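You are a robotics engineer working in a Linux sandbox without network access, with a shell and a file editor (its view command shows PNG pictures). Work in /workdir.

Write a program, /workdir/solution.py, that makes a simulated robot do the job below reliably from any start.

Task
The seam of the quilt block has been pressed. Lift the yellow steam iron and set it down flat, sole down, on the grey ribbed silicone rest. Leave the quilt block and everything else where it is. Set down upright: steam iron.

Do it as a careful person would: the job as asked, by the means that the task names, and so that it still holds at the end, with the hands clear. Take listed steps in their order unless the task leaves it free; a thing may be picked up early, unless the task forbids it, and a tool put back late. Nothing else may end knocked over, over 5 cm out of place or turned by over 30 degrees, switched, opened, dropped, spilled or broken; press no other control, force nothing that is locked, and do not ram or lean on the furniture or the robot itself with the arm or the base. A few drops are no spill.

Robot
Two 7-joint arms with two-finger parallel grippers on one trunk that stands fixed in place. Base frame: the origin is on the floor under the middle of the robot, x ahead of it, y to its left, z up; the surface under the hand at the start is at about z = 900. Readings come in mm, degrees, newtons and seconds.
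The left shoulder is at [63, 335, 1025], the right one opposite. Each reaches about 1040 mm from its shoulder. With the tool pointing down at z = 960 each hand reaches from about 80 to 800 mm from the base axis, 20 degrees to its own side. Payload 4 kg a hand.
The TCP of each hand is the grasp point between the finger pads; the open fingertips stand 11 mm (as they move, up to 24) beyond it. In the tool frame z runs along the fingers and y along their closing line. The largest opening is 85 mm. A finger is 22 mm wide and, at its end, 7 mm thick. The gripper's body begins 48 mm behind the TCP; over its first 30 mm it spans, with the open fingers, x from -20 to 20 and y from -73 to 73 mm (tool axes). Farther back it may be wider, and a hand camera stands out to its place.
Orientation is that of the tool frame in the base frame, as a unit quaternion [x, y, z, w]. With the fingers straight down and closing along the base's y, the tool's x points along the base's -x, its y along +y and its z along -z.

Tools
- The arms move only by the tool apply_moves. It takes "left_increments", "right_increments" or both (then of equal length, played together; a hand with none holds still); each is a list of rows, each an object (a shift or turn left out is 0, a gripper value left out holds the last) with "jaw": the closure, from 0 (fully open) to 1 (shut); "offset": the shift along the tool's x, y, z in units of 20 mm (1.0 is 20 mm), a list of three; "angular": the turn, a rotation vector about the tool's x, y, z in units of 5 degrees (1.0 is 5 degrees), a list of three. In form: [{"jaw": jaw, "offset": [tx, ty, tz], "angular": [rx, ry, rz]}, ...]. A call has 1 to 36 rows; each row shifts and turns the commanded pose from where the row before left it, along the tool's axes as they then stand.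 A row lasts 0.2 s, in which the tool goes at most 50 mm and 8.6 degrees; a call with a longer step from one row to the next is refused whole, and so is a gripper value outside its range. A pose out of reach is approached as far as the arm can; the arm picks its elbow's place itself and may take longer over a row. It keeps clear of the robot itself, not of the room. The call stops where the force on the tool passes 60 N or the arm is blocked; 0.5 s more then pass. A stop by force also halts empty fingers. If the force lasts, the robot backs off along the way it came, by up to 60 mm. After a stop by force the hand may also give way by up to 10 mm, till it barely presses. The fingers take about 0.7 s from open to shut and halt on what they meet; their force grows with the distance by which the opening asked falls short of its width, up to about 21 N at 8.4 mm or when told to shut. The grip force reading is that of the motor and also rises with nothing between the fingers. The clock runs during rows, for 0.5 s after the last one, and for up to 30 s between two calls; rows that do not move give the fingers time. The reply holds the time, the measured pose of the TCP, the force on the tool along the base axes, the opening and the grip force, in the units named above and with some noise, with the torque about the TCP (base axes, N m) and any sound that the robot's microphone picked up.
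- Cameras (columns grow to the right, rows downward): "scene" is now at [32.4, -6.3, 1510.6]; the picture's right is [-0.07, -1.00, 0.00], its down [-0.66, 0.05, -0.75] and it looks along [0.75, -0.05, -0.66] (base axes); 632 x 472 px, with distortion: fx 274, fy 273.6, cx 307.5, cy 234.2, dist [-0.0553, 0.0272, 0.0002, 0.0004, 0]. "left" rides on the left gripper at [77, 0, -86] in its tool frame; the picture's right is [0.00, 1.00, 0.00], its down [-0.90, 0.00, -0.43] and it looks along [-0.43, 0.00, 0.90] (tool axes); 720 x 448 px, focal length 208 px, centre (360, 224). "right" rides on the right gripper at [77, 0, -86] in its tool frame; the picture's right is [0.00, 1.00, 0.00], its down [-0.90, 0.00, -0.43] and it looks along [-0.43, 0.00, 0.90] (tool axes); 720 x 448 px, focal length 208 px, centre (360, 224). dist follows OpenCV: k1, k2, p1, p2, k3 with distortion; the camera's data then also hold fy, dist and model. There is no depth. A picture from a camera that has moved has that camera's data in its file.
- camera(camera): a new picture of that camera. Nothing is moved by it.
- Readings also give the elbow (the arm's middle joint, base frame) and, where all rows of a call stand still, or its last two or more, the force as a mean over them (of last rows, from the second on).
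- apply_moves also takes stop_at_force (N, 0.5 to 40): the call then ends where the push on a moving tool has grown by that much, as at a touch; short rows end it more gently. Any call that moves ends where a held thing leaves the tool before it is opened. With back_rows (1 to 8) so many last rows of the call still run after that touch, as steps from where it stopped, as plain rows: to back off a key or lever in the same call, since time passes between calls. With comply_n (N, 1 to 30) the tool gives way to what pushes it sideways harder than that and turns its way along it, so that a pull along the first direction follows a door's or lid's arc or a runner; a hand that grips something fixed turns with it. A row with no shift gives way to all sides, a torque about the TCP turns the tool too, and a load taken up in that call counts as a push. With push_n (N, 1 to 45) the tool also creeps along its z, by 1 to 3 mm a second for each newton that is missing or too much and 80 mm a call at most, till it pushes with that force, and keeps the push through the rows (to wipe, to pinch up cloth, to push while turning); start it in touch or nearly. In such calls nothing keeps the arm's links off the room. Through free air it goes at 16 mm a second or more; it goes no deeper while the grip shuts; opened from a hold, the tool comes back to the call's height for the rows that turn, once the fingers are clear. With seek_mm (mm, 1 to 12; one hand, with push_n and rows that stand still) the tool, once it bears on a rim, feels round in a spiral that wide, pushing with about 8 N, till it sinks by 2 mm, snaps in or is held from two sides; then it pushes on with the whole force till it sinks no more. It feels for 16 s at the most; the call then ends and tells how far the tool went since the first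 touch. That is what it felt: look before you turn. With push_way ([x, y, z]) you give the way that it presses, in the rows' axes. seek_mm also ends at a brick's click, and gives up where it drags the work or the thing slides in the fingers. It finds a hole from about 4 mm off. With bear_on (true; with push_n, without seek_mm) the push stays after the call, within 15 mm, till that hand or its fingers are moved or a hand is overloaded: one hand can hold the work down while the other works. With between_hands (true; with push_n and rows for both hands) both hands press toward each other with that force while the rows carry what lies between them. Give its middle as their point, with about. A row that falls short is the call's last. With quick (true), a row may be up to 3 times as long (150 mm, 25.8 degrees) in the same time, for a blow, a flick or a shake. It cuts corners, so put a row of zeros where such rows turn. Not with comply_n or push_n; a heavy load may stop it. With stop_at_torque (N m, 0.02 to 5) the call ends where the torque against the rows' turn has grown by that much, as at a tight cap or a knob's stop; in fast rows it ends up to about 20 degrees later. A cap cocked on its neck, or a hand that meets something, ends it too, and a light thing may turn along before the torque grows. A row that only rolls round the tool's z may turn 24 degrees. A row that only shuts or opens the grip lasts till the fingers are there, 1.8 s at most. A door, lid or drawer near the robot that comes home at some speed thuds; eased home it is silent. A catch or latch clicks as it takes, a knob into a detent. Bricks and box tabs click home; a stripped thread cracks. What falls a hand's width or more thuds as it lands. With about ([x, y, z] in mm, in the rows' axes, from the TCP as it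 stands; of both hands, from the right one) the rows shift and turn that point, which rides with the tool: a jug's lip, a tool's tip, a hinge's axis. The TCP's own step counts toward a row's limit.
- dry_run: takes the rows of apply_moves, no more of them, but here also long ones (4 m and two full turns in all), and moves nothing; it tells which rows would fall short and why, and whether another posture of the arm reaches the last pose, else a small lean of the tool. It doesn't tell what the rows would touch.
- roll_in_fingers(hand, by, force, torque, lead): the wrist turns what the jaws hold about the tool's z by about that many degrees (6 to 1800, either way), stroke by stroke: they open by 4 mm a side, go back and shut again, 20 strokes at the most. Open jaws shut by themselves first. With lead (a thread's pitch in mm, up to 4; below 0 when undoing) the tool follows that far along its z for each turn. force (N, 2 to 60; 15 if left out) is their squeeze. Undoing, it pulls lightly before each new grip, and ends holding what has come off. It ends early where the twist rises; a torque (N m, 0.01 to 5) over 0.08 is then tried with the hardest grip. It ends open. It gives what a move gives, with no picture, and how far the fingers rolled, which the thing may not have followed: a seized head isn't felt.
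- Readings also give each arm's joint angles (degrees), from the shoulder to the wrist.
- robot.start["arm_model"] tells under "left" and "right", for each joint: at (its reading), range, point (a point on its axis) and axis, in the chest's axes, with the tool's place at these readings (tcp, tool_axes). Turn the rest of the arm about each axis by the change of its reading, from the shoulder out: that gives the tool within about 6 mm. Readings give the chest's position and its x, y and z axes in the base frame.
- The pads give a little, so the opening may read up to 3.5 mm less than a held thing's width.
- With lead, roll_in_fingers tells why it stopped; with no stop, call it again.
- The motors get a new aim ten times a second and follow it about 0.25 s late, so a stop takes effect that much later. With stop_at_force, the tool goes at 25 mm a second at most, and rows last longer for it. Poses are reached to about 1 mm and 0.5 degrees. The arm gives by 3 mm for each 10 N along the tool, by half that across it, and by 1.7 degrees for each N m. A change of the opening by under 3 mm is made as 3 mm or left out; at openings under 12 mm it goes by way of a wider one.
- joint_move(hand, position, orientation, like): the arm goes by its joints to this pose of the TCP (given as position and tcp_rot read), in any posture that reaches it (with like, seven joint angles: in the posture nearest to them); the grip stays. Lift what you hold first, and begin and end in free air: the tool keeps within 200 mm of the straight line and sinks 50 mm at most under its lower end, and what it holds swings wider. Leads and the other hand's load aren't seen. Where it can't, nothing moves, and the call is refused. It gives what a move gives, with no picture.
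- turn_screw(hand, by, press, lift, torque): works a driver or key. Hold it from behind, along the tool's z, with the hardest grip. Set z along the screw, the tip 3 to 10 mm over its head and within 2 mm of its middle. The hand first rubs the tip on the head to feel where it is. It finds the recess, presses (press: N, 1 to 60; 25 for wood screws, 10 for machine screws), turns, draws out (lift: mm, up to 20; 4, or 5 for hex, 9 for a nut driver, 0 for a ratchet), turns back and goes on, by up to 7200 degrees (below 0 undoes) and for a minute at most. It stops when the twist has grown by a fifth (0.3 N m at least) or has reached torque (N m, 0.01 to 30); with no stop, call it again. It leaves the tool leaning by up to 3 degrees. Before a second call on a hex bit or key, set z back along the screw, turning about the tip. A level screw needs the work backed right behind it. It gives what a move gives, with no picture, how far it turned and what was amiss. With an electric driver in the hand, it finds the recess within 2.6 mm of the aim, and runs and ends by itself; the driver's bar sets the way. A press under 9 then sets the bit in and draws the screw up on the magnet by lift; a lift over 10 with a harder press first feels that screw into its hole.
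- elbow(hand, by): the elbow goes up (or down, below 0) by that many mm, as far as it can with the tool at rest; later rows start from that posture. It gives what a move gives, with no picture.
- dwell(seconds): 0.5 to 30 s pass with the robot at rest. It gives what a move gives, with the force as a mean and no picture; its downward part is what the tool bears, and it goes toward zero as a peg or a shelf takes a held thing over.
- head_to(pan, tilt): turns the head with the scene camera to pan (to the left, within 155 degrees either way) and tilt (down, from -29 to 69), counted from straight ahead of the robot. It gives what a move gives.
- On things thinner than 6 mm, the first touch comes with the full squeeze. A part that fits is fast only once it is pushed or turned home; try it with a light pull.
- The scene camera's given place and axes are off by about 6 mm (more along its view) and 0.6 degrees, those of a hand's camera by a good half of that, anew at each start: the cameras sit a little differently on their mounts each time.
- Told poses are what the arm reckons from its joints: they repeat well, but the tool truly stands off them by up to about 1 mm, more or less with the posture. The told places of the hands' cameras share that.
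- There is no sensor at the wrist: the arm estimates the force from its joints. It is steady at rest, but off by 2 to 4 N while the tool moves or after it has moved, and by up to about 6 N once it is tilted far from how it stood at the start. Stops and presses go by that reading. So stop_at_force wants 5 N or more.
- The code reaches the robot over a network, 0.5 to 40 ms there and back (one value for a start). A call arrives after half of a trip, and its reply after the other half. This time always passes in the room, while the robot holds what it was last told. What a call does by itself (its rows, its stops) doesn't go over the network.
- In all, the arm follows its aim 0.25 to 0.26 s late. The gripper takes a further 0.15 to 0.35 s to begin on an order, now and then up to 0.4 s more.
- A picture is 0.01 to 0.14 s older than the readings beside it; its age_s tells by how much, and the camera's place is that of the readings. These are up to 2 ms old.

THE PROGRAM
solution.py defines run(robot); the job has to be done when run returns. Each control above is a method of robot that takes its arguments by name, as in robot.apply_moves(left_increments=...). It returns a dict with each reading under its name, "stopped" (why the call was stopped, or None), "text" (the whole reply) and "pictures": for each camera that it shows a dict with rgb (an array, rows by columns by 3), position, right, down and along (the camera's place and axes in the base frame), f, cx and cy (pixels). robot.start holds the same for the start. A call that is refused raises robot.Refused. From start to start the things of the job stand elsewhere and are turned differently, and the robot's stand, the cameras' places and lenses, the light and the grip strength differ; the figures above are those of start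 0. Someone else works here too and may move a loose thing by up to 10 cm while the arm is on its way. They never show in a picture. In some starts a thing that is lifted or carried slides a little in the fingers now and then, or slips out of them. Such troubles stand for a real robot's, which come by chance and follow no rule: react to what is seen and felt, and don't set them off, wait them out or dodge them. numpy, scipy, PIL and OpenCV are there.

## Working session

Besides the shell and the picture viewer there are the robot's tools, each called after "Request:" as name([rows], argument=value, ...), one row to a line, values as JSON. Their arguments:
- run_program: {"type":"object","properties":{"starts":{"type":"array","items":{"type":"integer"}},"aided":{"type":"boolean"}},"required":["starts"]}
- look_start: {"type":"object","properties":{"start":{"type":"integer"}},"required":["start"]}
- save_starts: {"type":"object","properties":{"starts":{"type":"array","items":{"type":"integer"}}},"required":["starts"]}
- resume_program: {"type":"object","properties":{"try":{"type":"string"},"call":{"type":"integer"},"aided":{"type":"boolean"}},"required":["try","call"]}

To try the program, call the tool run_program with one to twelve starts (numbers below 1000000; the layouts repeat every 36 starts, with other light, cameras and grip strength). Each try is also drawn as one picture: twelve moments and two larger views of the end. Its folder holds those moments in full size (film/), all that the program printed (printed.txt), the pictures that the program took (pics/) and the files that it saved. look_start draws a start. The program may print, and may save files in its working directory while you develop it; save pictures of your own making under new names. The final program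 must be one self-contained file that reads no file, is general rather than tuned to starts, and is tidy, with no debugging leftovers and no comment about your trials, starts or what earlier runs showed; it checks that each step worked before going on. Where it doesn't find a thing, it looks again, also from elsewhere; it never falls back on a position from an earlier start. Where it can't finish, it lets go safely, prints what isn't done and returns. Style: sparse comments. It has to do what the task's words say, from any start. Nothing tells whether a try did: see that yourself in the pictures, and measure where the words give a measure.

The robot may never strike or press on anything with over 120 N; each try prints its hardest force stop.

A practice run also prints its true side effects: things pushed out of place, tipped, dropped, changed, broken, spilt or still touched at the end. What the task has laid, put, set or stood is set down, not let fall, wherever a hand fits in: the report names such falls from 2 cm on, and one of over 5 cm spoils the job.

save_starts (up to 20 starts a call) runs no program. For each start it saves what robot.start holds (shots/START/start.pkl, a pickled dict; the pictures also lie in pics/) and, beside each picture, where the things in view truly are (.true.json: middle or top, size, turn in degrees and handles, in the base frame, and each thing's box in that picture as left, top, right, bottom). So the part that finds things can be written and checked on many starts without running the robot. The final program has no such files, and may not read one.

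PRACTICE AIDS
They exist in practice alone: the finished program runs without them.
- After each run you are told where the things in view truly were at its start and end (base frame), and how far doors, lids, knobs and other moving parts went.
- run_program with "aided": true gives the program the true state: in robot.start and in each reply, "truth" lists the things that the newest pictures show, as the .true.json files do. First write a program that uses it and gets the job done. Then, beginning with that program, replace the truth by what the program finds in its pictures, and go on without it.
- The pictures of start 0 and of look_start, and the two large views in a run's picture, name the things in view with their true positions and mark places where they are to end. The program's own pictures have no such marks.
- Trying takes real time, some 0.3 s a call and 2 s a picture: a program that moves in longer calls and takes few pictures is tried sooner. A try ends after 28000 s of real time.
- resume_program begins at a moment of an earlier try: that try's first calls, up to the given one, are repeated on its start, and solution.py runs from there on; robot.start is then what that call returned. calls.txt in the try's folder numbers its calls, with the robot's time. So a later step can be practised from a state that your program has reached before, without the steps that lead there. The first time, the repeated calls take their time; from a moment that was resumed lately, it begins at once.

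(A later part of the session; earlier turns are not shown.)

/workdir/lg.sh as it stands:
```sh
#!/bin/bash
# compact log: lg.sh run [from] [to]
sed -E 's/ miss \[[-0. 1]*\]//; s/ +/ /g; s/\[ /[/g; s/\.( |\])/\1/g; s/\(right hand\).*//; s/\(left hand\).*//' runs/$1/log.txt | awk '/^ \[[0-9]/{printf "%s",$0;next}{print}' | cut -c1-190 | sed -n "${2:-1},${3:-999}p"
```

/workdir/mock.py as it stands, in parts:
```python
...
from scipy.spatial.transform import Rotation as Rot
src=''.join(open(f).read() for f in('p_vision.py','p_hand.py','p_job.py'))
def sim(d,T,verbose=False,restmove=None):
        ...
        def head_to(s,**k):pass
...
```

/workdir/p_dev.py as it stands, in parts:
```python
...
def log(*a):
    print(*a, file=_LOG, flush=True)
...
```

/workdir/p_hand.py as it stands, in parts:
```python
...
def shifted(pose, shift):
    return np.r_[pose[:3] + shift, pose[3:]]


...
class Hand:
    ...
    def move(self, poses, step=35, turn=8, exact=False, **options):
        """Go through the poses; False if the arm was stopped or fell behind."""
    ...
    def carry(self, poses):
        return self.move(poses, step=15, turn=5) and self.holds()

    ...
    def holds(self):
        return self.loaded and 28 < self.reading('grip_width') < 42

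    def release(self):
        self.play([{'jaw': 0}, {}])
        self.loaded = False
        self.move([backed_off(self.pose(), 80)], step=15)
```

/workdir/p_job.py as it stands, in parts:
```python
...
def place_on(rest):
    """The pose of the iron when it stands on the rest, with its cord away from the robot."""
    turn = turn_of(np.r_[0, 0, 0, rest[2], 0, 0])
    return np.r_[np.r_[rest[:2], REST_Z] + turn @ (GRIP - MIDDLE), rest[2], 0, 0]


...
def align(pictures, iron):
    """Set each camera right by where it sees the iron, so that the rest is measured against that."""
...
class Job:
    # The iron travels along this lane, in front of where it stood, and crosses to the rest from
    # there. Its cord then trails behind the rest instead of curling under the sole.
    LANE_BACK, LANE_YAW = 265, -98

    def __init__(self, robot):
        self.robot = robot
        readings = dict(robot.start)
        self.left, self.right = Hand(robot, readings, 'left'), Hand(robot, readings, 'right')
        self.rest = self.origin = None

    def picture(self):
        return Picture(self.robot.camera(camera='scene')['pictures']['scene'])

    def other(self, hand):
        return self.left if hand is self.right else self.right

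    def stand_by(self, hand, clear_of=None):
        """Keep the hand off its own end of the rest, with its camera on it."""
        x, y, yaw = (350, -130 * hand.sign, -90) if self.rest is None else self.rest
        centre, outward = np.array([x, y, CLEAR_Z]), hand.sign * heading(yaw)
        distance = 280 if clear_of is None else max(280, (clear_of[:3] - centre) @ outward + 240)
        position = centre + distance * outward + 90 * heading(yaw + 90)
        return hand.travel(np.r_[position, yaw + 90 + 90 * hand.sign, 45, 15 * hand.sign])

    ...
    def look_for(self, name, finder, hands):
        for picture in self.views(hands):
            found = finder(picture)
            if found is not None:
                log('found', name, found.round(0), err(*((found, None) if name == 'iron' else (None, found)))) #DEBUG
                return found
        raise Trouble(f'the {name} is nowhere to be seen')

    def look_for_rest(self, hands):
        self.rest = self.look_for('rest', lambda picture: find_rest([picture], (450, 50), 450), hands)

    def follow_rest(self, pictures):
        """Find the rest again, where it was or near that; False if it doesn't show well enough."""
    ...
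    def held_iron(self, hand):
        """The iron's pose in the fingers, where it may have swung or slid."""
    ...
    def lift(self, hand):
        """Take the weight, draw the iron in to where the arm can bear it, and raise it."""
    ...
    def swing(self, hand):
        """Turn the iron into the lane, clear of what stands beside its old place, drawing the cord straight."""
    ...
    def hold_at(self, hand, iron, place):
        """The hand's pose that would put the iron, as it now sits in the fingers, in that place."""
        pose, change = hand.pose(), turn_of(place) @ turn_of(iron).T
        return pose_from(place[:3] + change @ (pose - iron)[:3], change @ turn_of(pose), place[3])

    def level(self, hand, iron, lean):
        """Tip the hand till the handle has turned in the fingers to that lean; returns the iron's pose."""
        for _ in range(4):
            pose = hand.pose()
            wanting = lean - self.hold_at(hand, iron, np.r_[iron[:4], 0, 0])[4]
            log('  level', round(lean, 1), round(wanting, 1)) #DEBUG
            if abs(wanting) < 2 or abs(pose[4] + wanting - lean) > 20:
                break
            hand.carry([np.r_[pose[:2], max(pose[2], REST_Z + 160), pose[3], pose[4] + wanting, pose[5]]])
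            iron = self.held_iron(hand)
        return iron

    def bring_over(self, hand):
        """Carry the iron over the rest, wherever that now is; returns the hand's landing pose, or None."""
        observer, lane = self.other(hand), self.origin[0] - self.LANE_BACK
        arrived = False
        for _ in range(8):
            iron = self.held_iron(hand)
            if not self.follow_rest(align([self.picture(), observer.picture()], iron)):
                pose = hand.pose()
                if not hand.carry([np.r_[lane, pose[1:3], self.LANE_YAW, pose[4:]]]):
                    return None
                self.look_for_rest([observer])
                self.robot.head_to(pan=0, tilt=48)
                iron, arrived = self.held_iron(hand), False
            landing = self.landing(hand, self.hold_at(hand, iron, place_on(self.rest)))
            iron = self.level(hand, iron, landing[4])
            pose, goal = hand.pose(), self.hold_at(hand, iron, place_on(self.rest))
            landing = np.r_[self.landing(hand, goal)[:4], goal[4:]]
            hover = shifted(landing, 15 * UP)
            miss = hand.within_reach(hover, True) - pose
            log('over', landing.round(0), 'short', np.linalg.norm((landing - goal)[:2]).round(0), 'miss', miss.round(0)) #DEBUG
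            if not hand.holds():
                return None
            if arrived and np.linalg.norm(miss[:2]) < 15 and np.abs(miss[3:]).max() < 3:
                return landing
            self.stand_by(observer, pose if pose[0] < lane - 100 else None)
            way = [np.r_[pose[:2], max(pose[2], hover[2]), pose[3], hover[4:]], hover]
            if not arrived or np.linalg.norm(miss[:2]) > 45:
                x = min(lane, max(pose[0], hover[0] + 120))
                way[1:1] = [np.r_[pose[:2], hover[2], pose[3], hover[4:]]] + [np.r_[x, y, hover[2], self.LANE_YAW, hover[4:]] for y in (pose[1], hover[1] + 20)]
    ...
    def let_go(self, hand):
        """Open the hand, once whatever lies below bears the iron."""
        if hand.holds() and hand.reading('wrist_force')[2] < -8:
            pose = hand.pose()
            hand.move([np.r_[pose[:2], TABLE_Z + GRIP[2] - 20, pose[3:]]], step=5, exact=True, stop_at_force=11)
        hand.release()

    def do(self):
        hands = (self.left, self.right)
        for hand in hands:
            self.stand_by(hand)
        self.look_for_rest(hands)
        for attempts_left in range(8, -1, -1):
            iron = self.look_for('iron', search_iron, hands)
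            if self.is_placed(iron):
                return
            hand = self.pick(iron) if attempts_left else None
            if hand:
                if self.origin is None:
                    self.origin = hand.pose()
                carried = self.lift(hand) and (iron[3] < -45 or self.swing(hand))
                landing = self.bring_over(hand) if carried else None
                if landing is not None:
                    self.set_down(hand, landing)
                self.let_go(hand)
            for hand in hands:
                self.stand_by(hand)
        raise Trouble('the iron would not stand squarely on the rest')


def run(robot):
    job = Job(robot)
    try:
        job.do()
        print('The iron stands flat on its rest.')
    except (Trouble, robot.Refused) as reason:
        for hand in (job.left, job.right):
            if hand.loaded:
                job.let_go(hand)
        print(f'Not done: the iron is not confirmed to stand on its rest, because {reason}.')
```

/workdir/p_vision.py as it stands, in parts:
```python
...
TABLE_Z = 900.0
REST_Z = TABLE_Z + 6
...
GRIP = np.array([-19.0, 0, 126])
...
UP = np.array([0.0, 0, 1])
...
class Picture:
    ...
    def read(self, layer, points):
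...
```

View /workdir/runs/019_start13/film.png

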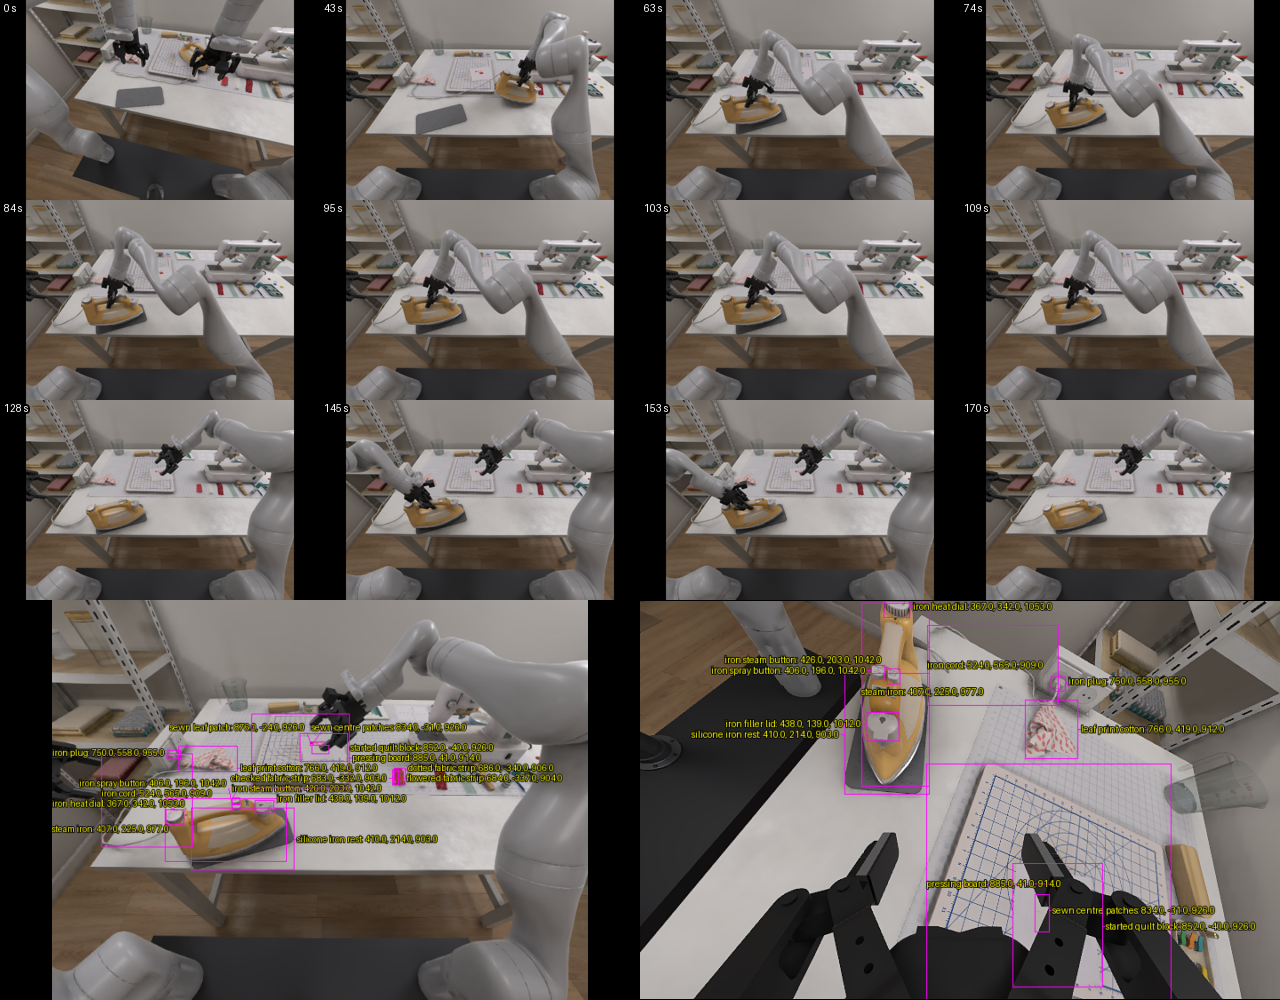

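```bash
cd /workdir && ./lg.sh 019_start13 | tail -42 | cut -c1-150; for s in 31 6 9; do echo == $s; ./lg.sh 019_start$s | cut -c1-150 | sed -n '13,200p' | grep -v -e '^ fit' -e 'align'; done
```

```text
 move left 144.8 [402 229 1049 -70 25 0] F [-0.4, 0.6, -13.9] w 33.7 [428 64 15] 
 [99 scene] [100 left] held True (array([401., 230., 1053., -71., -4., -0]), array([1., 0., -4])) ironerr [-3 -0 1.8 -0.9 -0.1 -0.3] tilt 4
 [101 scene] [102 right] align [2.3 0.3 1.2 -0.1 -0.2 -0.2]
 align [4.5 -5.4 7.9 0.3 -1.9 0.5]
 fit [42 54 6 42] 158 [-0.2 0 -0.5 -0.1 -0.1 -2.5]
 rest [410 217 -71] resterr [-0.3 3.2 -0.1]
 level 28.8 0.0
over [400 245 1028 -70 29 1] short 0.0 miss [-2 16 -6 -0 4 0]
 move left 150.9 [400 244 1043 -70 29 0] F [-0.4, 0.4, -13.7] w 33.7 [415 64 14] 
 [103 scene] [104 left] held True (array([400., 246., 1047., -71., -4., 0]), array([2., -0., -3])) ironerr [-2.9 -0.1 2.1 -0.3 -0.2 -0.5] tilt 4
 [105 scene] [106 right] align [2.5 1.5 0.6 0.1 0.2 0.1]
 align [4.1 -3.1 5.7 0.4 -1 0.5]
 fit [42 58 3 56] 171 [-0.1 0.1 -0.4 -0.2 -0 -1.9]
 rest [409 216 -71] resterr [-0.6 2.3 -0.1]
 level 33.0 0.0
over [400 244 1029 -70 33 0] short 0.0 miss [-0 -0 1 0 4 -0]
 move left 153.0 [400 244 1044 -70 33 0] F [-1.3, -1.3, -12.5] w 33.7 [404 65 14] 
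 [107 scene] [108 left] held True (array([399., 246., 1047., -71., -1., 1]), array([2., 0., -3])) ironerr [-3.2 -0.2 2.2 -1 -0.4 -0.1] tilt 1
 [109 scene] [110 right] align [3.8 1.9 -0.2 0.1 0.1 0.1]
 align [4.4 -3.6 6.6 0.2 -1.6 0.1]
 fit [42 56 3 55] 171 [-0.2 0.1 -0.2 -0.2 -0 -2.2]
 rest [409 217 -71] resterr [-0.9 2.5 -0.2]
 level 33.6 -0.0
over [400 244 1029 -70 34 -0] short 0.0
 move left 154.7 [400 244 1038 -70 34 0] F [-0.3, -1.1, -11.7] w 33.7 [398 64 14] 
 move left 156.4 [399 244 1030 -71 34 -0] miss [-0 -0 17 -0 0 -0] F [-1.2, 0.0, -10.2] w 33.7 [392 62 14] stopped in row 6 
down 2.3 [-0 -0 2 -0 0 -0]
 move left 157.6 [400 244 1030 -71 34 -0] miss [0 0 17 -0 0 -0] F [-0.8, -1.4, -11.7] w 33.7 [392 62 14] stopped in row 3 
down 0.8 [0 0 2 -0 0 -0]
 move left 158.9 [400 245 1030 -71 34 -0] miss [1 1 17 -0 0 -0] F [-0.5, -1.0, -12.0] w 33.7 [392 62 14] stopped in row 4 
down 0.5 [1 1 2 -0 0 -0]
 move left 159.8 [401 244 1030 -70 34 -0] miss [0 -0 24 0 -0 0] F [-1.1, -0.2, -12.0] w 33.7 [393 62 14] stopped in row 2 
 move left 163.2 [385 285 1097 -70 33 -0] F [0.9, -1.3, 1.5] w 85.3 [439 77 13] 
 move left 165.5 [404 511 1150 -71 45 -15] F [0.3, -2.0, 2.5] w 85.3 [543 99 19] 
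 [111 scene]found iron [405 248 1032 -71 -0 1] ironerr [-3.8 5.9 -0.4 -0.2 -0.2 0.6] tilt 0
 [112 scene] [113 left] [114 right] views [' ironerr [-3.7 5.5 -0 -0.2 -0.3 0.5] tilt 0', ' ironerr [-4.7 1.2 4.9 0.3 0.4 1.5] tilt 0', ' ironerr [-1.
 align [2.2 1.2 0 -0.2 -0.2 -0.1]
 align [-2.2 0.6 4.7 0.3 0.5 0.8]
 align [0 -2 3 -0.1 -0.3 -0.7]
 fit [47 109 5 109] 301 [-0.3 -0.3 -0.2 -1 -0.4 -3 -0.5 -0.4 -1.2]
 rest [411 218 -71] resterr [1 4.2 -0.1]
check 0.9 1.4 [0.1 -0.1 0.6]
== 31
 [4 right] sight True [778 -155 1050 52 -0 -0] ironerr [-0.7 1.5 -1.8 -0.3 -0.1 -0.3] tilt 0
 move right 30.7 [709 -155 1071 52 28 -1] F [-1.2, -2.0, -15.0] w 33.6 [648 68 32] 
 move right 39.3 [506 -285 1068 -64 15 -1] miss [-2 1 -2 -0 0 -0] F [0.1, -0.1, -14.8] w 33.6 [542 75 21] 
 move right 42.2 [513 -314 1068 -98 -8 -1] miss [-2 2 -2 -0 0 -0] F [-1.1, -0.9, -14.2] w 33.6 [562 79 22] 
 [5 scene] [6 right] held True (array([514., -314., 1072., -98., -10., 2]), array([0., -1., -5])) ironerr [-1.1 1.5 -1.3 -0.6 0.1 0.9] tilt 11
 rest [352 150 -53] resterr [-2.7 4.6 -0.3]
 level 2.5 -0.0
over [334 174 1027 -53 3 -3] short 0.0 miss [-179 488 -25 45 10 -2]
 move left 44.0 [257 428 1151 -54 45 -15] F [-0.1, -2.0, -1.4] w 85.2 [413 103 8] 
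 move right 51.9 [501 122 1043 -98 2 -3] F [-0.3, -0.1, -15.7] w 33.6 [715 102 34] 
 move right 56.4 [335 176 1045 -54 2 -3] miss [1 2 2 -0 -0 -0] F [0.1, -0.3, -15.1] w 33.6 [657 87 30] 
 [9 scene] [10 right] held False (array([335., 177., 1044., -53., -1., -1]), array([0., -1., 0])) ironerr [-1.7 1.8 -5 -0.1 3.2 0.5] tilt 4
 rest [337 170 -53] resterr [-18.3 24.6 -0.2]
 level 3.3 -0.0
over [318 194 1032 -54 3 -2] short 0.0 miss [-16 18 3 -0 1 1]
 move left 60.4 [240 448 1150 -53 45 -15] F [-0.8, -0.9, -1.6] w 85.2 [421 105 8] 
 move right 61.7 [318 194 1046 -53 3 -2] F [-1.2, -0.7, -14.8] w 33.6 [672 91 31] 
 [13 scene] [14 right] held False (array([319., 195., 1046., -53., -1., 0]), array([1., -1., 0])) ironerr [-1.4 1.6 -6.1 0.1 3.2 0.6] tilt 4
 rest [345 153 -53] resterr [-10 8.4 0 ]
 level 4.2 0.0
over [327 177 1032 -53 4 -2] short 0.0 miss [9 -16 1 -0 1 -0]
 move right 65.7 [327 177 1049 -53 4 -2] F [-0.3, -0.1, -15.9] w 33.6 [664 90 31] 
 [17 scene] [18 right] held False (array([328., 179., 1048., -53., -1., -0]), array([1., -1., 0])) ironerr [-1.4 1.3 -5 0.2 2.6 -0.1] tilt 4
 rest [346 152 -53] resterr [-9.4 7.1 0 ]
 level 4.9 0.0
over [327 176 1032 -53 5 -2] short 0.0
 move right 69.6 [328 176 1042 -54 5 -2] F [0.3, -1.1, -14.9] w 33.6 [663 90 31] 
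 move right 72.1 [327 178 1027 -53 5 -2] miss [-0 1 9 -0 -0 0] F [0.1, 0.7, -9.7] w 33.6 [656 87 31] stopped in row 9 
down 6.2 [-0 1 -6 -0 -0 0]
 move right 73.3 [327 177 1027 -53 5 -2] miss [-0 -0 21 -0 -0 -0] F [0.4, -0.2, -9.9] w 33.6 [655 87 31] stopped in row 4 
 move right 77.7 [320 180 1104 -53 5 -3] F [-0.1, 0.0, -0.2] w 85.2 [694 102 31] 
 move left 78.6 [249 430 1150 -53 45 -15] F [-0.2, -0.1, -3.9] w 85.2 [411 104 7] 
 move right 86.0 [587 -18 1152 127 45 15] miss [1 -0 2 0 -0 0] F [-1.3, -1.7, 0.9] w 85.2 [706 106 33] 
 [21 scene]found iron [321 167 1032 -54 -0 0] ironerr [3.3 -10.2 -0.2 -0.8 -0.4 0.4] tilt 0
 [22 scene] [23 left] [24 right] views [' ironerr [3.5 -9.6 -1.1 -0.7 -0.5 0.5] tilt 0', ' ironerr [-3.6 0.4 5.2 0.1 0.2 1.3] tilt 0', ' ironerr [-0.5
 rest [351 144 -53] resterr [-4.5 -1.3 0.2]
check -8.9 -1.9 [-0.5 -0.2 0.7]
== 6
 [4 right] sight True [828 -153 1052 52 1 -0] ironerr [0.6 2.2 0 -0.2 0.5 -0.1] tilt 0
 move right 31.6 [724 -152 1069 52 28 8] miss [-2 1 -2 0 -0 -0] F [2.4, 0.1, -14.4] w 33.6 [637 59 33] 
 move right 39.5 [560 -294 1071 -70 12 7] miss [0 -0 2 -0 -0 -0] F [1.6, 0.2, -14.9] w 33.6 [632 93 27] 
 move right 42.8 [565 -313 1068 -98 -8 7] F [2.1, 0.3, -13.2] w 33.6 [641 95 27] 
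 [5 scene] [6 right] held True (array([566., -307., 1060., -98., 2., -1]), array([6., -1., 7])) ironerr [-3.4 1.7 -1.9 -0.1 -0 -0.1] tilt 2
 rest [415 188 -63] resterr [-3.2 6.5 0.3]
 level -22.5 -12.5
 move right 45.1 [565 -313 1068 -98 -21 7] F [0.7, -0.2, -13.6] w 33.6 [629 93 27] 
 [9 scene] [10 right] held True (array([567., -306., 1062., -100., -9., -0]), array([6., -1., 8])) ironerr [-3.5 1.7 -2.6 -0.2 0.7 0.6] tilt 10
 level -22.5 -11.1
 move right 46.6 [565 -313 1068 -98 -32 7] F [1.3, 0.4, -14.0] w 33.6 [617 92 27] 
 [11 scene] [12 right] held True (array([567., -306., 1061., -101., -13., -1]), array([6., -1., 9])) ironerr [-4 2 -1.7 -0.9 1 0.7] tilt 13
 level -22.5 -3.5
 move right 48.0 [565 -313 1069 -98 -35 7] F [1.3, -0.2, -13.7] w 33.6 [613 92 27] 
 [13 scene] [14 right] held True (array([568., -305., 1062., -101., -13., -0]), array([7., -1., 9])) ironerr [-3.7 1.5 -1.6 -1.1 0.3 -0.1] tilt 14
 level -22.5 -0.8
over [407 205 1040 -62 -22 8] short 5.0 miss [-160 516 -14 37 13 1]
 move left 49.4 [366 478 1151 -63 45 -15] F [-2.1, 0.3, -2.8] w 85.3 [484 95 15] 
 move right 57.9 [540 135 1058 -98 -22 8] miss [-1 1 3 0 -0 0] F [3.8, -0.4, -13.3] w 33.6 [692 85 34] 
 move right 62.4 [403 204 1058 -61 -22 8] miss [-2 1 3 0 -0 -0] F [1.2, -0.4, -13.0] w 33.6 [706 98 34] 
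 [15 scene] [16 right] held True (array([401., 210., 1050., -62., 1., -1]), array([7., -1., 8])) ironerr [-3.7 1.8 -0.6 0 0.6 -0.5] tilt 1
 rest [414 182 -63] resterr [-3.8 1.2 -0.4]
 level -22.8 0.0
over [404 205 1040 -63 -23 8] short 0.0 miss [1 1 -4 -1 -1 0]
 move right 64.7 [405 205 1049 -63 -23 9] F [2.4, 0.4, -13.5] w 33.6 [703 96 34] 
 move right 67.0 [404 205 1039 -63 -23 8] miss [-1 0 15 -0 0 -0] F [1.6, -0.8, -9.3] w 33.6 [695 93 34] stopped in row 9 
down 3.7 [-1 0 -0 -0 0 -0]
 move right 68.6 [404 204 1039 -63 -23 8] miss [-0 -0 15 -0 0 -0] F [2.4, -0.4, -9.9] w 33.6 [694 92 34] stopped in row 5 
down 3.1 [-0 -0 -0 -0 0 -0]
 move right 70.2 [405 205 1039 -63 -23 8] miss [1 0 15 -0 -0 -0] F [0.9, -1.0, -9.2] w 33.6 [696 93 34] stopped in row 5 
down 3.8 [1 0 -0 -0 -0 -0]
 move right 71.3 [405 205 1039 -63 -23 8] miss [-0 -0 33 0 -0 -0] F [1.7, -0.8, -9.2] w 33.6 [694 93 34] stopped in row 3 
 move right 75.9 [418 172 1109 -63 -23 9] F [1.3, -1.3, 1.4] w 85.3 [717 106 33] 
 move right 83.6 [594 -27 1150 117 45 15] F [1.8, -0.1, 0.5] w 85.3 [678 95 32] 
 move right 84.3 [621 -27 1150 117 45 15] F [1.1, 0.0, 1.8] w 85.3 [701 99 33] 
 [19 scene]found iron [411 200 1026 -64 0 -0] ironerr [9.6 4.5 -6 -0.5 0.3 -0.1] tilt 0
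 [20 scene] [21 left] [22 right] views [' ironerr [9.6 4.5 -5.9 -0.5 0.3 -0 ] tilt 0', ' ironerr [-4.1 2.2 5.7 -0 0.4 2.1] tilt 0', ' ironerr [-1.5 0.
 rest [419 180 -63] resterr [1 -0.7 0.1]
check 1.1 -0.3 [-0.4 0.2 0.9]
== 9
 [4 right] sight True [827 -105 1052 52 0 -0] ironerr [-1.5 2.1 -0.4 0.3 0.4 -0.2] tilt 0
 move right 32.6 [717 -103 1069 52 29 7] miss [0 2 -1 -0 -0 -0] F [0.4, 0.8, -15.8] w 33.6 [635 57 33] 
 move right 40.5 [556 -241 1070 -66 10 7] miss [0 -1 2 0 0 -0] F [0.0, 2.6, -15.6] w 33.6 [637 94 27] 
 move right 43.2 [563 -267 1069 -98 -12 8] miss [1 -2 2 0 0 0] F [0.8, 1.6, -16.3] w 33.6 [634 93 27] 
 [5 scene] [6 right] held True (array([563., -273., 1076., -101., -11., -0]), array([-4., -2., -8])) ironerr [-2.4 0.4 -2.1 0.2 1.2 -0.4] tilt 12
 rest [380 220 -94] resterr [-0.2 2.2 0.3]
 level -27.0 -25.8
 move right 46.9 [562 -266 1067 -98 -38 7] miss [-1 0 -2 -0 0 -0] F [1.6, 2.4, -14.2] w 33.6 [593 88 26] 
 [9 scene] [10 right] held True (array([562., -279., 1079., -101., -11., 0]), array([-10., -2., -14])) ironerr [-1.9 1.1 1.5 -0.7 -0.1 0 ] tilt 11
 level -27.0 0.4
over [380 261 1018 -92 -27 8] short 0.0 miss [-182 528 -35 6 11 0]
 move right 55.7 [544 152 1034 -98 -27 8] F [1.1, 1.5, -15.8] w 33.6 [668 74 34] 
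 move right 60.4 [380 262 1034 -92 -27 8] F [1.5, 0.0, -12.3] w 33.6 [639 64 33] 
 [11 scene] [12 right] held True (array([381., 252., 1046., -94., -3., 1]), array([-9., -2., -13])) ironerr [-2.2 -0 1.2 0.2 0.2 0.6] tilt 4
 rest [379 218 -94] resterr [-0.8 -0.2 -0.4]
 level -24.0 0.0
over [381 258 1019 -93 -24 6] short 0.0 miss [1 -4 0 -1 3 -1]
 move right 62.5 [381 258 1034 -93 -24 6] F [0.0, 0.7, -13.7] w 33.6 [648 67 33] 
 [15 scene] [16 right] held True (array([381., 249., 1047., -94., -3., 0]), array([-9., -1., -13])) ironerr [-3 -0 1.7 0 0.6 1.2] tilt 4
 rest [380 218 -94] resterr [0 0.4 -0.4]
 level -21.4 0.0
over [382 258 1019 -94 -21 6] short 0.0 miss [1 0 -0 -1 3 -0]
 move right 64.8 [382 257 1029 -94 -21 6] F [2.4, 1.3, -12.1] w 33.6 [659 71 34] 
 move right 67.3 [384 259 1021 -94 -22 7] miss [3 0 17 -0 -1 0] F [-0.2, 1.4, -7.9] w 33.6 [654 69 34] stopped in row 9 
down 5.8 [3 0 2 -0 -1 0]
 move right 71.7 [391 228 1091 -94 -22 6] miss [0 0 -2 -0 0 0] F [-1.1, 1.2, -2.6] w 84.7 [667 78 32] 
 move left 72.6 [491 491 1150 -94 45 -15] F [0.5, 0.0, 1.7] w 85.3 [641 112 26] 
 move right 80.6 [448 -68 1150 85 45 15] F [1.8, 0.9, -0.6] w 84.7 [461 58 18] 
 [19 scene]found iron [379 255 1032 -95 1 1] ironerr [-7.5 -7.3 -0.2 -0.4 0.7 1 ] tilt 0
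 [20 scene] [21 left] [22 right] views [' ironerr [-7.1 -7.7 0.6 -0.5 0.7 1 ] tilt 0', ' ironerr [-2.5 0.6 3.3 -0.1 0.7 1.1] tilt 0', ' ironerr [0.8 -
 rest [377 221 -94] resterr [-3.2 2.6 0 ]
check 1.1 3.6 [-1.2 0.4 0.7]
```

```bash
cd /workdir && ./lg.sh 019_start31 | grep -e fit -e align -e ' rest' | cut -c1-150; python - <<'E'
import pickle,glob
from PIL import Image,ImageDraw
ims=[]
for n in (7,8,11,12,15,16):
    f=glob.glob(f'runs/019_start31/{n:02d}_*.pkl')[0];i=Image.fromarray(pickle.load(open(f,'rb'))['pic']['rgb'])
    i=i.crop((70,130,430,370)).resize((600,400),Image.LANCZOS) if i.width==632 else i.crop((150,20,570,300)).resize((600,400),Image.LANCZOS)
    ImageDraw.Draw(i).text((3,3),f[5:-4],fill=(255,0,0));ims.append(i)
W=Image.new('RGB',(1200,1200))
for j,i in enumerate(ims): W.paste(i,((j%2)*600,(j//2)*400))
W.save('pics/a.png')
E
```

```text
 [1 scene] fit [21 52 14 40] 127 [-0 0 -0.9]
found rest [345 135 -54] resterr [-10.1 -9.9 -0.7]
 [7 scene] [8 left] align [-8.2 -15.2 -4.6 0.1 0.7 0.2]
 align None
 fit [42 104 28 79] 253 [0.7 0.2 0 0.3 -0.4 -1.2]
 rest [352 150 -53] resterr [-2.7 4.6 -0.3]
 [11 scene] [12 left] align [23.5 14 -50.9 2 -9.1 6.1]
 align [-1.4 1.7 11.1 -0.1 -2.9 1.4]
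 fit [2 48 0 26] 88 [-1.3 -0.3 0.1 -0.2 0.2 0.2]
 fit [7 46 5 26] 90 [-1.8 2.1 -0.2 1.2 0.4 -0.2]
 rest [337 170 -53] resterr [-18.3 24.6 -0.2]
 [15 scene] [16 left] align None
 align [-1 1.3 10.7 -0.2 -3 1.3]
 fit [23 50 0 12] 88 [-0.7 -1.8 0.3 -1.1 0.1 -0.2]
 rest [345 153 -53] resterr [-10 8.4 0 ]
 [19 scene] [20 left] align None
 align [-1 1.9 9.9 -0.1 -2.6 1.2]
 fit [8 49 0 16] 84 [-0.7 -1.8 0.3 -1.1 0.1 -0.1]
 rest [346 152 -53] resterr [-9.4 7.1 0 ]
 align [-2.6 -6.7 -1.7 -0.5 -0.2 -0.1]
 align [0.8 4.9 5.4 0.4 0.4 0.6]
 align [2.3 2 0.9 0.1 -0.1 -0.4]
 fit [48 102 3 87] 258 [-0.4 -0.1 -0.2 -0.8 -0.1 -2.6 -0.8 -0.2 -0.8]
 rest [351 144 -53] resterr [-4.5 -1.3 0.2]
```

View /workdir/pics/a.png

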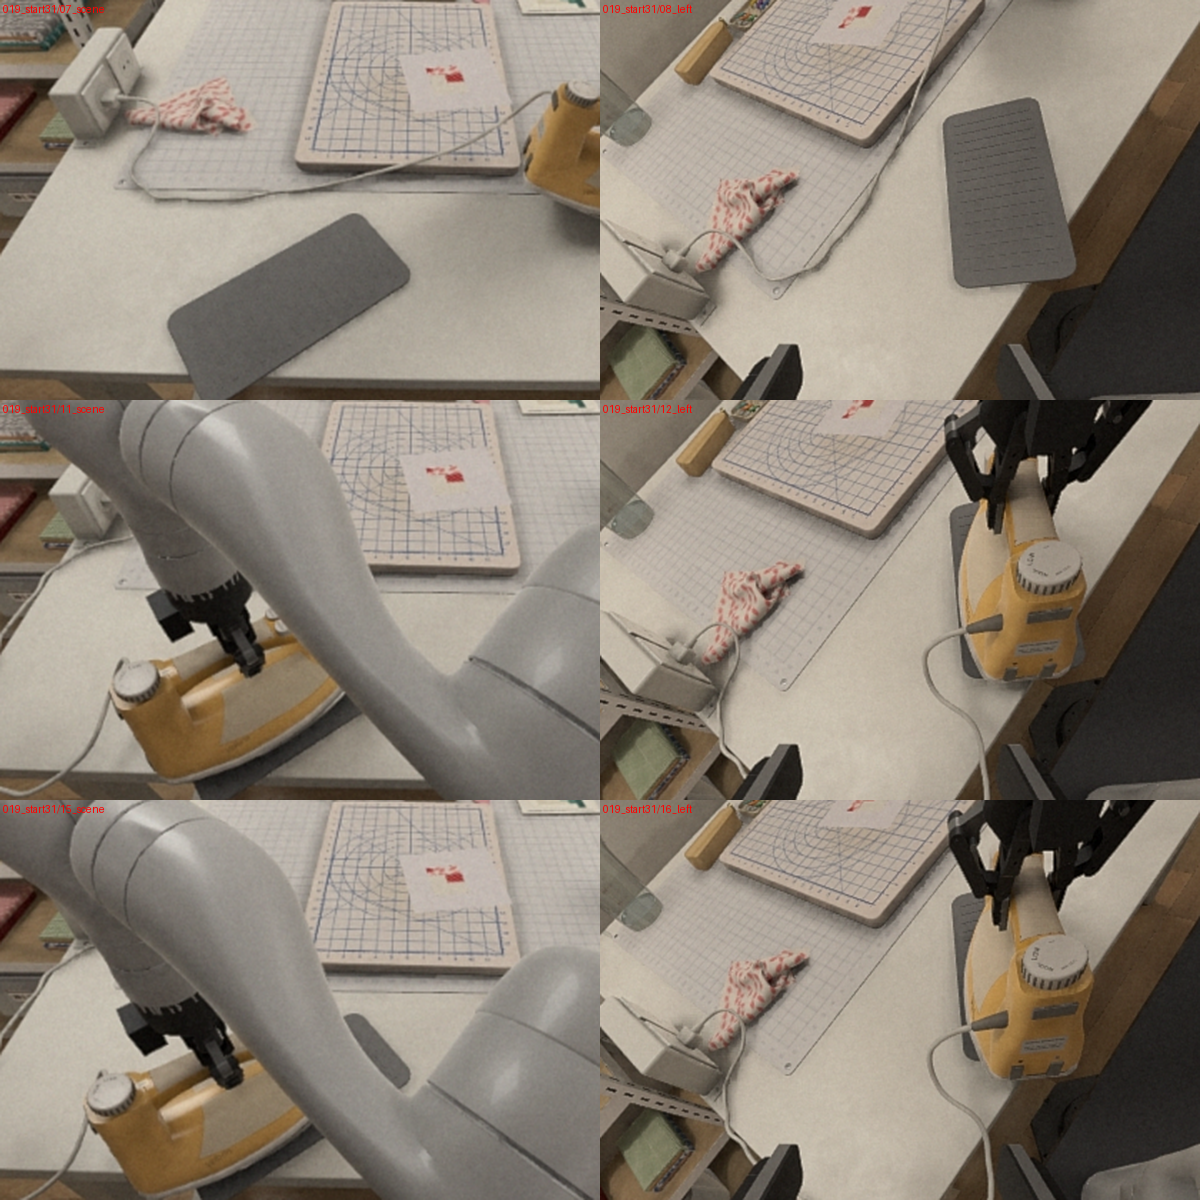

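```bash
cd /workdir && cp p_job.py p_job_v2.py && python - <<'E'
import re
s=open('p_job.py').read()
a=s.index("    def level(self"); b=s.index("    def do(self)")
new='''    def level(self, hand, iron, lean):
        """Tip the hand till the handle has turned in the fingers to that lean; returns the iron's pose."""
        for _ in range(3):
            pose = hand.pose()
            wanting = lean - self.hold_at(hand, iron, np.r_[iron[:4], 0, 0])[4]
            log('  level', round(lean, 1), round(wanting, 1)) #DEBUG
            if abs(wanting) < 5:
                break
            # The iron tips along with the hand until its weight overcomes the pads' friction.
            lag = np.sign(wanting) * np.clip(np.sign(wanting) * iron[4], 12, 18)
            hand.carry([np.r_[pose[:2], max(pose[2], REST_Z + 160), pose[3], lean + lag, pose[5]]])
            iron = self.held_iron(hand)
        return iron

    def aim(self, hand, iron):
        """The hand's pose with the iron flat on the rest, or as near to it as the arm allows."""
        goal = self.hold_at(hand, iron, place_on(self.rest))
        log('  aim', goal.round(0), 'short', np.linalg.norm((self.landing(hand, goal) - goal)[:2]).round(0)) #DEBUG
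        return np.r_[self.landing(hand, goal)[:4], goal[4:]]

    def cross(self, hand, iron):
        """Carry the iron, level and low, along the lane and over the rest."""
        lean = self.landing(hand, self.hold_at(hand, iron, place_on(self.rest)))[4]
        hover = shifted(self.aim(hand, self.level(hand, iron, lean)), self.HOVER * UP)
        pose = hand.pose()
        self.stand_by(self.other(hand), pose if pose[0] < self.lane - 100 else None)
        x = min(self.lane, max(pose[0], hover[0] + 120))
        way = [np.r_[pose[:2], z, pose[3], hover[4:]] for z in (max(pose[2], hover[2]), hover[2])]
        way += [np.r_[x, y, hover[2], self.LANE_YAW, hover[4:]] for y in (pose[1], hover[1] + 20)]
        return hand.carry(way + [hover])

    def bring_over(self, hand):
        """Carry the iron over the rest, wherever that now is; returns the hand's landing pose, or None."""
        observer, left_behind = self.other(hand), None
        for _ in range(4):
            iron = self.held_iron(hand)
            if not self.follow_rest(align([self.picture(), observer.picture()], iron)):
                self.look_for_rest([observer])
                self.robot.head_to(pan=0, tilt=48)
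            if not self.cross(hand, iron):
                return None
            iron = self.held_iron(hand)
            if (lies_at(align([self.picture(), observer.picture()], iron), self.rest)
                    or left_behind is not None and np.abs(left_behind - self.rest).max() < 12):
                return self.aim(hand, iron)
            pose, left_behind = hand.pose(), self.rest
            if not hand.carry([np.r_[self.lane, pose[1] - 60, pose[2], self.LANE_YAW, pose[4:]]]):
                return None
        return None

    def set_down(self, hand, landing=None):
        """Lower the iron, onto its landing or where it is, until its weight is borne, and let go."""
        if landing is not None:
            hand.carry([shifted(landing, self.HOVER * UP)])
        if hand.holds():
            pose = hand.pose()
            hand.move([np.r_[pose[:2], TABLE_Z + GRIP[2] - 35, pose[3:]]], step=3, exact=True, stop_at_force=14)
            log('down', None if landing is None else (hand.pose() - landing).round(0)) #DEBUG
        hand.release()

'''
s=s[:a]+new+s[b:]
s=s.replace('''                if self.origin is None:
                    self.origin = hand.pose()
                carried = self.lift(hand) and (iron[3] < -45 or self.swing(hand))
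                landing = self.bring_over(hand) if carried else None
                if landing is not None:
                    self.set_down(hand, landing)
                self.let_go(hand)
''','''                carried = self.lift(hand) and (iron[3] < -45 or self.swing(hand))
                self.set_down(hand, self.bring_over(hand) if carried else None)
''')
s=s.replace('''            iron = self.look_for('iron', search_iron, hands)
''','''            iron = self.look_for('iron', search_iron, hands)
            if self.origin is None:
                self.origin, self.lane = iron, iron[0] - self.LANE_BACK
''')
s=s.replace("job.let_go(hand)","job.set_down(hand)")
s=s.replace("    LANE_BACK, LANE_YAW = 265, -98\n","    LANE_BACK, LANE_YAW, HOVER = 265, -98, 15\n")
s=s.replace("self.rest = self.origin = None","self.rest = self.origin = self.lane = None")
open('p_job.py','w').write(s)
E
cat mock.py; cat data.py; ls runs
```

```text
import sys,os,types,numpy as np
from data import starts
from scipy.spatial.transform import Rotation as Rot
src=''.join(open(f).read() for f in('p_vision.py','p_hand.py','p_job.py'))
def sim(d,T,verbose=False,restmove=None):
    S=types.ModuleType('S');exec(src,S.__dict__)
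    S.log=(lambda *a:print(*a)) if verbose else (lambda *a:0);S.err=lambda *a:''
    t=T['steam iron'];iron=np.r_[t['centre'],t['yaw'],0,0].astype(float);iron[:3]+=S.turn_of(iron)@(S.GRIP-[0,0,71])
    t=T['silicone iron rest'];rest=np.r_[t['centre'][:2],(t['yaw']+90)%180-180].astype(float)
    W=dict(iron=iron,rest=rest,held=None,ev=[],t=0,machine=iron[:2]+[-78,-225],mc=1e9,path=[])
    S.mount_error=lambda *a:np.zeros(3);S.Picture=lambda *a:0
    class R:
        Refused=RuntimeError;start=d
        def __init__(s):
            s.r=dict(d);s.k={h:S.Hand(s,s.r,h).pose() for h in('left','right')};s.H={h:S.Hand(s,s.r,h) for h in s.k}
        def head_to(s,**k):pass
        def apply_moves(s,stop_at_force=None,**kw):
            (n,rows),=kw.items();h=n.split('_')[0];k=s.k[h];H=s.H[h];stopped=None;F=s.r[h+'_wrist_force'][2]
            assert 1<=len(rows)<=36
            for row in rows:
                W['t']+=.2
                if 'jaw' in row:
                    if row['jaw']: 
                        assert np.linalg.norm((k-W['iron'])[:3])<6;W['held']=h;W['rel']=k[4];s.r[h+'_grip_width']=34;W['ev'].append(f'{h[0]}{k[4]:.0f}/{k[5]:.0f}')
                    else:
                        W['held']=None;s.r[h+'_grip_width']=85;F=0;W['ev'].append(f"{k[4]:.0f}:short{np.linalg.norm((W['iron']-S.place_on(W['rest']))[:3]):.0f}")
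                o=np.array(row.get('offset',[0,0,0]))*20.;a=np.array(row.get('angular',[0,0,0]))*5.
                assert np.linalg.norm(o)<=50 and np.linalg.norm(a)<=8.6
                A=S.tool_axes(k);k=S.pose_from(k[:3]+A@o,A@Rot.from_rotvec(a,degrees=True).as_matrix()@S.FINGERS_DOWN,k[3])
                dd,b,tq=H.strain(k)
                if dd>727 or b>117 or abs(k[3]-H.bearing(k))>163: W['ev'].append(f'LIM{h[0]}({dd:.0f},{b:.0f},{k[3]-H.bearing(k):.0f})')
                if W['held']==h:
                    F=-14;p=np.clip(k[4]-W['rel'],-11,15);W['rel']=k[4]-p;W['iron']=np.r_[k[:3]+[0,0,4],k[3],p,0];W['path'].append(W['iron'])
                    if restmove is not None and k[3]<-30 and 'mv' not in W: W['mv']=1;W['rest']=W['rest']+restmove
                    for q in([150,0,0],[60,-53,0],[-50,-64,0],[-150,-40,0]):
                        W['mc']=min(W['mc'],np.linalg.norm(np.maximum((W['machine']-S.point_of(W['iron'],np.array(q))[:2])*[1,-1],0)))
                    if k[2]<1027: W['iron'][2]=1032;k[2]=1028;W['iron'][4]=0;F=0;stopped='force';break
            s.k[h]=k;q=list(s.r[h+'_joint angles']);q[6]=H.sign*(k[3]-H.bearing(k))-5
            s.r.update({h+'_position':k[:3],h+'_tcp_rot':Rot.from_matrix(S.tool_axes(k)).as_quat(),h+'_joint angles':q,h+'_wrist_force':[0,0,F],'stopped':stopped,'time':round(W['t'],1)})
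            return dict(s.r)
    S.Hand.picture=S.Job.picture=lambda s:types.SimpleNamespace(eye=np.zeros(3))
    S.track_rest=S.find_rest=lambda *a:W['rest'].copy();S.search_iron=lambda p:W['iron'].copy();S.track_iron=lambda p,g,*a:W['iron'].copy()
    S.print=lambda m:W['ev'].append(m[:60] if m.startswith('Not') else 'OK')
    S.run(R());return W
if __name__=='__main__':
    for s,d,T in starts():
        if len(sys.argv)>1 and s!=int(sys.argv[1]):continue
        W=sim(d,T,len(sys.argv)>1);print(s,W['rest'],round(W['t']),'machine',round(W['mc']),*W['ev'][:10])
import glob,pickle,json,numpy as np
def starts():
    for s in range(36):
        d=pickle.load(open(f'shots/{s}/start.pkl','rb'));T={}
        for c in('scene','left','right'):
            for t in json.load(open(f'shots/{s}/pics/000_{c}.true.json'))['things']:T[t['name']]=t
        yield s,d,T
def shots(pat):
    for f in sorted(glob.glob(pat)):
        d=pickle.load(open(f,'rb'))
        if isinstance(d,dict) and 'pic' in d: yield f,d['pic'],{t['name']:t for t in d.get('truth') or []}
002_start1
004_start29
005_start12
006_start12
007_start34
008_start34
009_start34
010_start0
011_start0
011_start13
012_start0
013_start0
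014_start0
015_start0
016_start13
016_start8
017_start13
017_start31
017_start5
017_start8
018_start13
018_start31
019_start13
019_start31
019_start6
019_start9
```

```bash
cd /workdir && for r in runs/*; do python - "$r" <<'E'
import sys,glob,pickle
r=sys.argv[1];last={}
for f in sorted(glob.glob(r+'/*_*.pkl'),key=lambda f:int(f.split('/')[-1].split('_')[0]) if f.split('/')[-1].split('_')[0].isdigit() else 0):
    try:d=pickle.load(open(f,'rb'))
    except: continue
    if not isinstance(d,dict): continue
    for t in d.get('truth') or []:
        if t['name']=='silicone iron rest':
            c=t['centre'][:2]+[t['yaw']]
            if 'c' in last and max(abs(a-b) for a,b in zip(c,last['c']))>3: print(f,last['c'],c)
            last['c']=c
E
done; grep -l -i -e someone -e moved runs/*/*.txt | head
```

```text
runs/011_start13/03_a_scene.pkl [410.0, 214.0, -161.0] [406.0, 211.0, -163.0]
runs/007_start34/printed.txt
runs/014_start0/printed.txt
```

```bash
cd /workdir && grep -n -i -e someone -e moved runs/*/*.txt | cut -c1-300 | head; ls runs/010_start0 runs/012_start0 runs/005_start12 | head -50; for r in runs/*; do echo $r $(grep -h -E '^ *(found )?rest' $r/log.txt $r/printed.txt 2>/dev/null | sed -E 's/resterr.*//; s/ +/ /g; s/\.//g' | head -8 | tr '\n' ' ' | cut -c1-200); done
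```

```text
runs/007_start34/printed.txt:1:refused it found no way there; nothing moved
runs/014_start0/printed.txt:21:Refused: row 1 steps farther than a row can; nothing moved
runs/005_start12:
calls.txt
closed.pkl
down.pkl
end.pkl
endr.pkl
film
film.png
lifted.pkl
near.pkl
open.pkl
over.pkl
pics
pre.pkl
printed.txt
solution.py

runs/010_start0:
calls.txt
closed_right.pkl
endr.pkl
film
film.png
lift_scene.pkl
pics
pre.pkl
printed.txt
s0_scene.pkl
s1_scene.pkl
s2_scene.pkl
s3_scene.pkl
s4_scene.pkl
s5_scene.pkl
s6_scene.pkl
s7_scene.pkl
solution.py

runs/012_start0:
01_s_scene.pkl
calls.txt
film
film.png
pics
printed.txt
solution.py
runs/002_start1
runs/004_start29
runs/005_start12
runs/006_start12
runs/007_start34
runs/008_start34
runs/009_start34
runs/010_start0
runs/011_start0
runs/011_start13
runs/012_start0
runs/013_start0
runs/014_start0
runs/015_start0
runs/016_start13 rest [21 52 21 49] 143 [-0 0 -08] rest [40 98 42 97] 285 [-02 -02 -1 03 04 -15] rest [401 221 -71] rest [29 56 17 51] 174 [ 05 -02 -11 -08 03 -12] rest [404 222 -71] rest [23 43 34 51] 165 [ 0
runs/016_start8 rest [17 52 21 17] 107 [ 0 0 -07] rest [ 34 103 42 25] 205 [-37 -17 -26 37 17 -45] rest [410 330 -98] rest [21 47 0 0] 81 [-01 -06 -02 01 09 02] rest [352 417 -8] rest [0 0 0 0] 0 [0 0 0 0 0 0
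runs/017_start13 found rest [411 217 -71] rest [403 223 -71] rest [407 223 -72] rest [410 220 -71] rest [408 219 -71] rest [409 220 -71] rest [409 220 -71]
runs/017_start31 found rest [345 135 -54] rest [357 143 -53] rest [353 152 -53] rest [350 148 -53] rest [350 144 -53]
runs/017_start5 found rest [ 386 -186 -89] rest [ 381 -171 -89] rest [ 386 -172 -89] rest [ 388 -179 -89]
runs/017_start8 found rest [419 324 -98] rest [414 334 -98] rest [415 333 -98] rest [414 333 -98] rest [418 329 -98] rest [418 328 -99] rest [419 328 -98]
runs/018_start13 found rest [411 217 -71]
runs/018_start31 found rest [345 135 -54]
runs/019_start13 found rest [411 217 -71] rest [408 221 -71] rest [409 218 -71] rest [408 218 -71] rest [408 217 -71] rest [407 218 -71] rest [408 217 -71] rest [407 218 -71]
runs/019_start31 found rest [345 135 -54] rest [352 150 -53] rest [337 170 -53] rest [345 153 -53] rest [346 152 -53] rest [351 144 -53]
runs/019_start6 found rest [421 170 -63] rest [415 188 -63] rest [414 182 -63] rest [419 180 -63]
runs/019_start9 found rest [370 222 -94] rest [380 220 -94] rest [379 218 -94] rest [380 218 -94] rest [377 221 -94]
```

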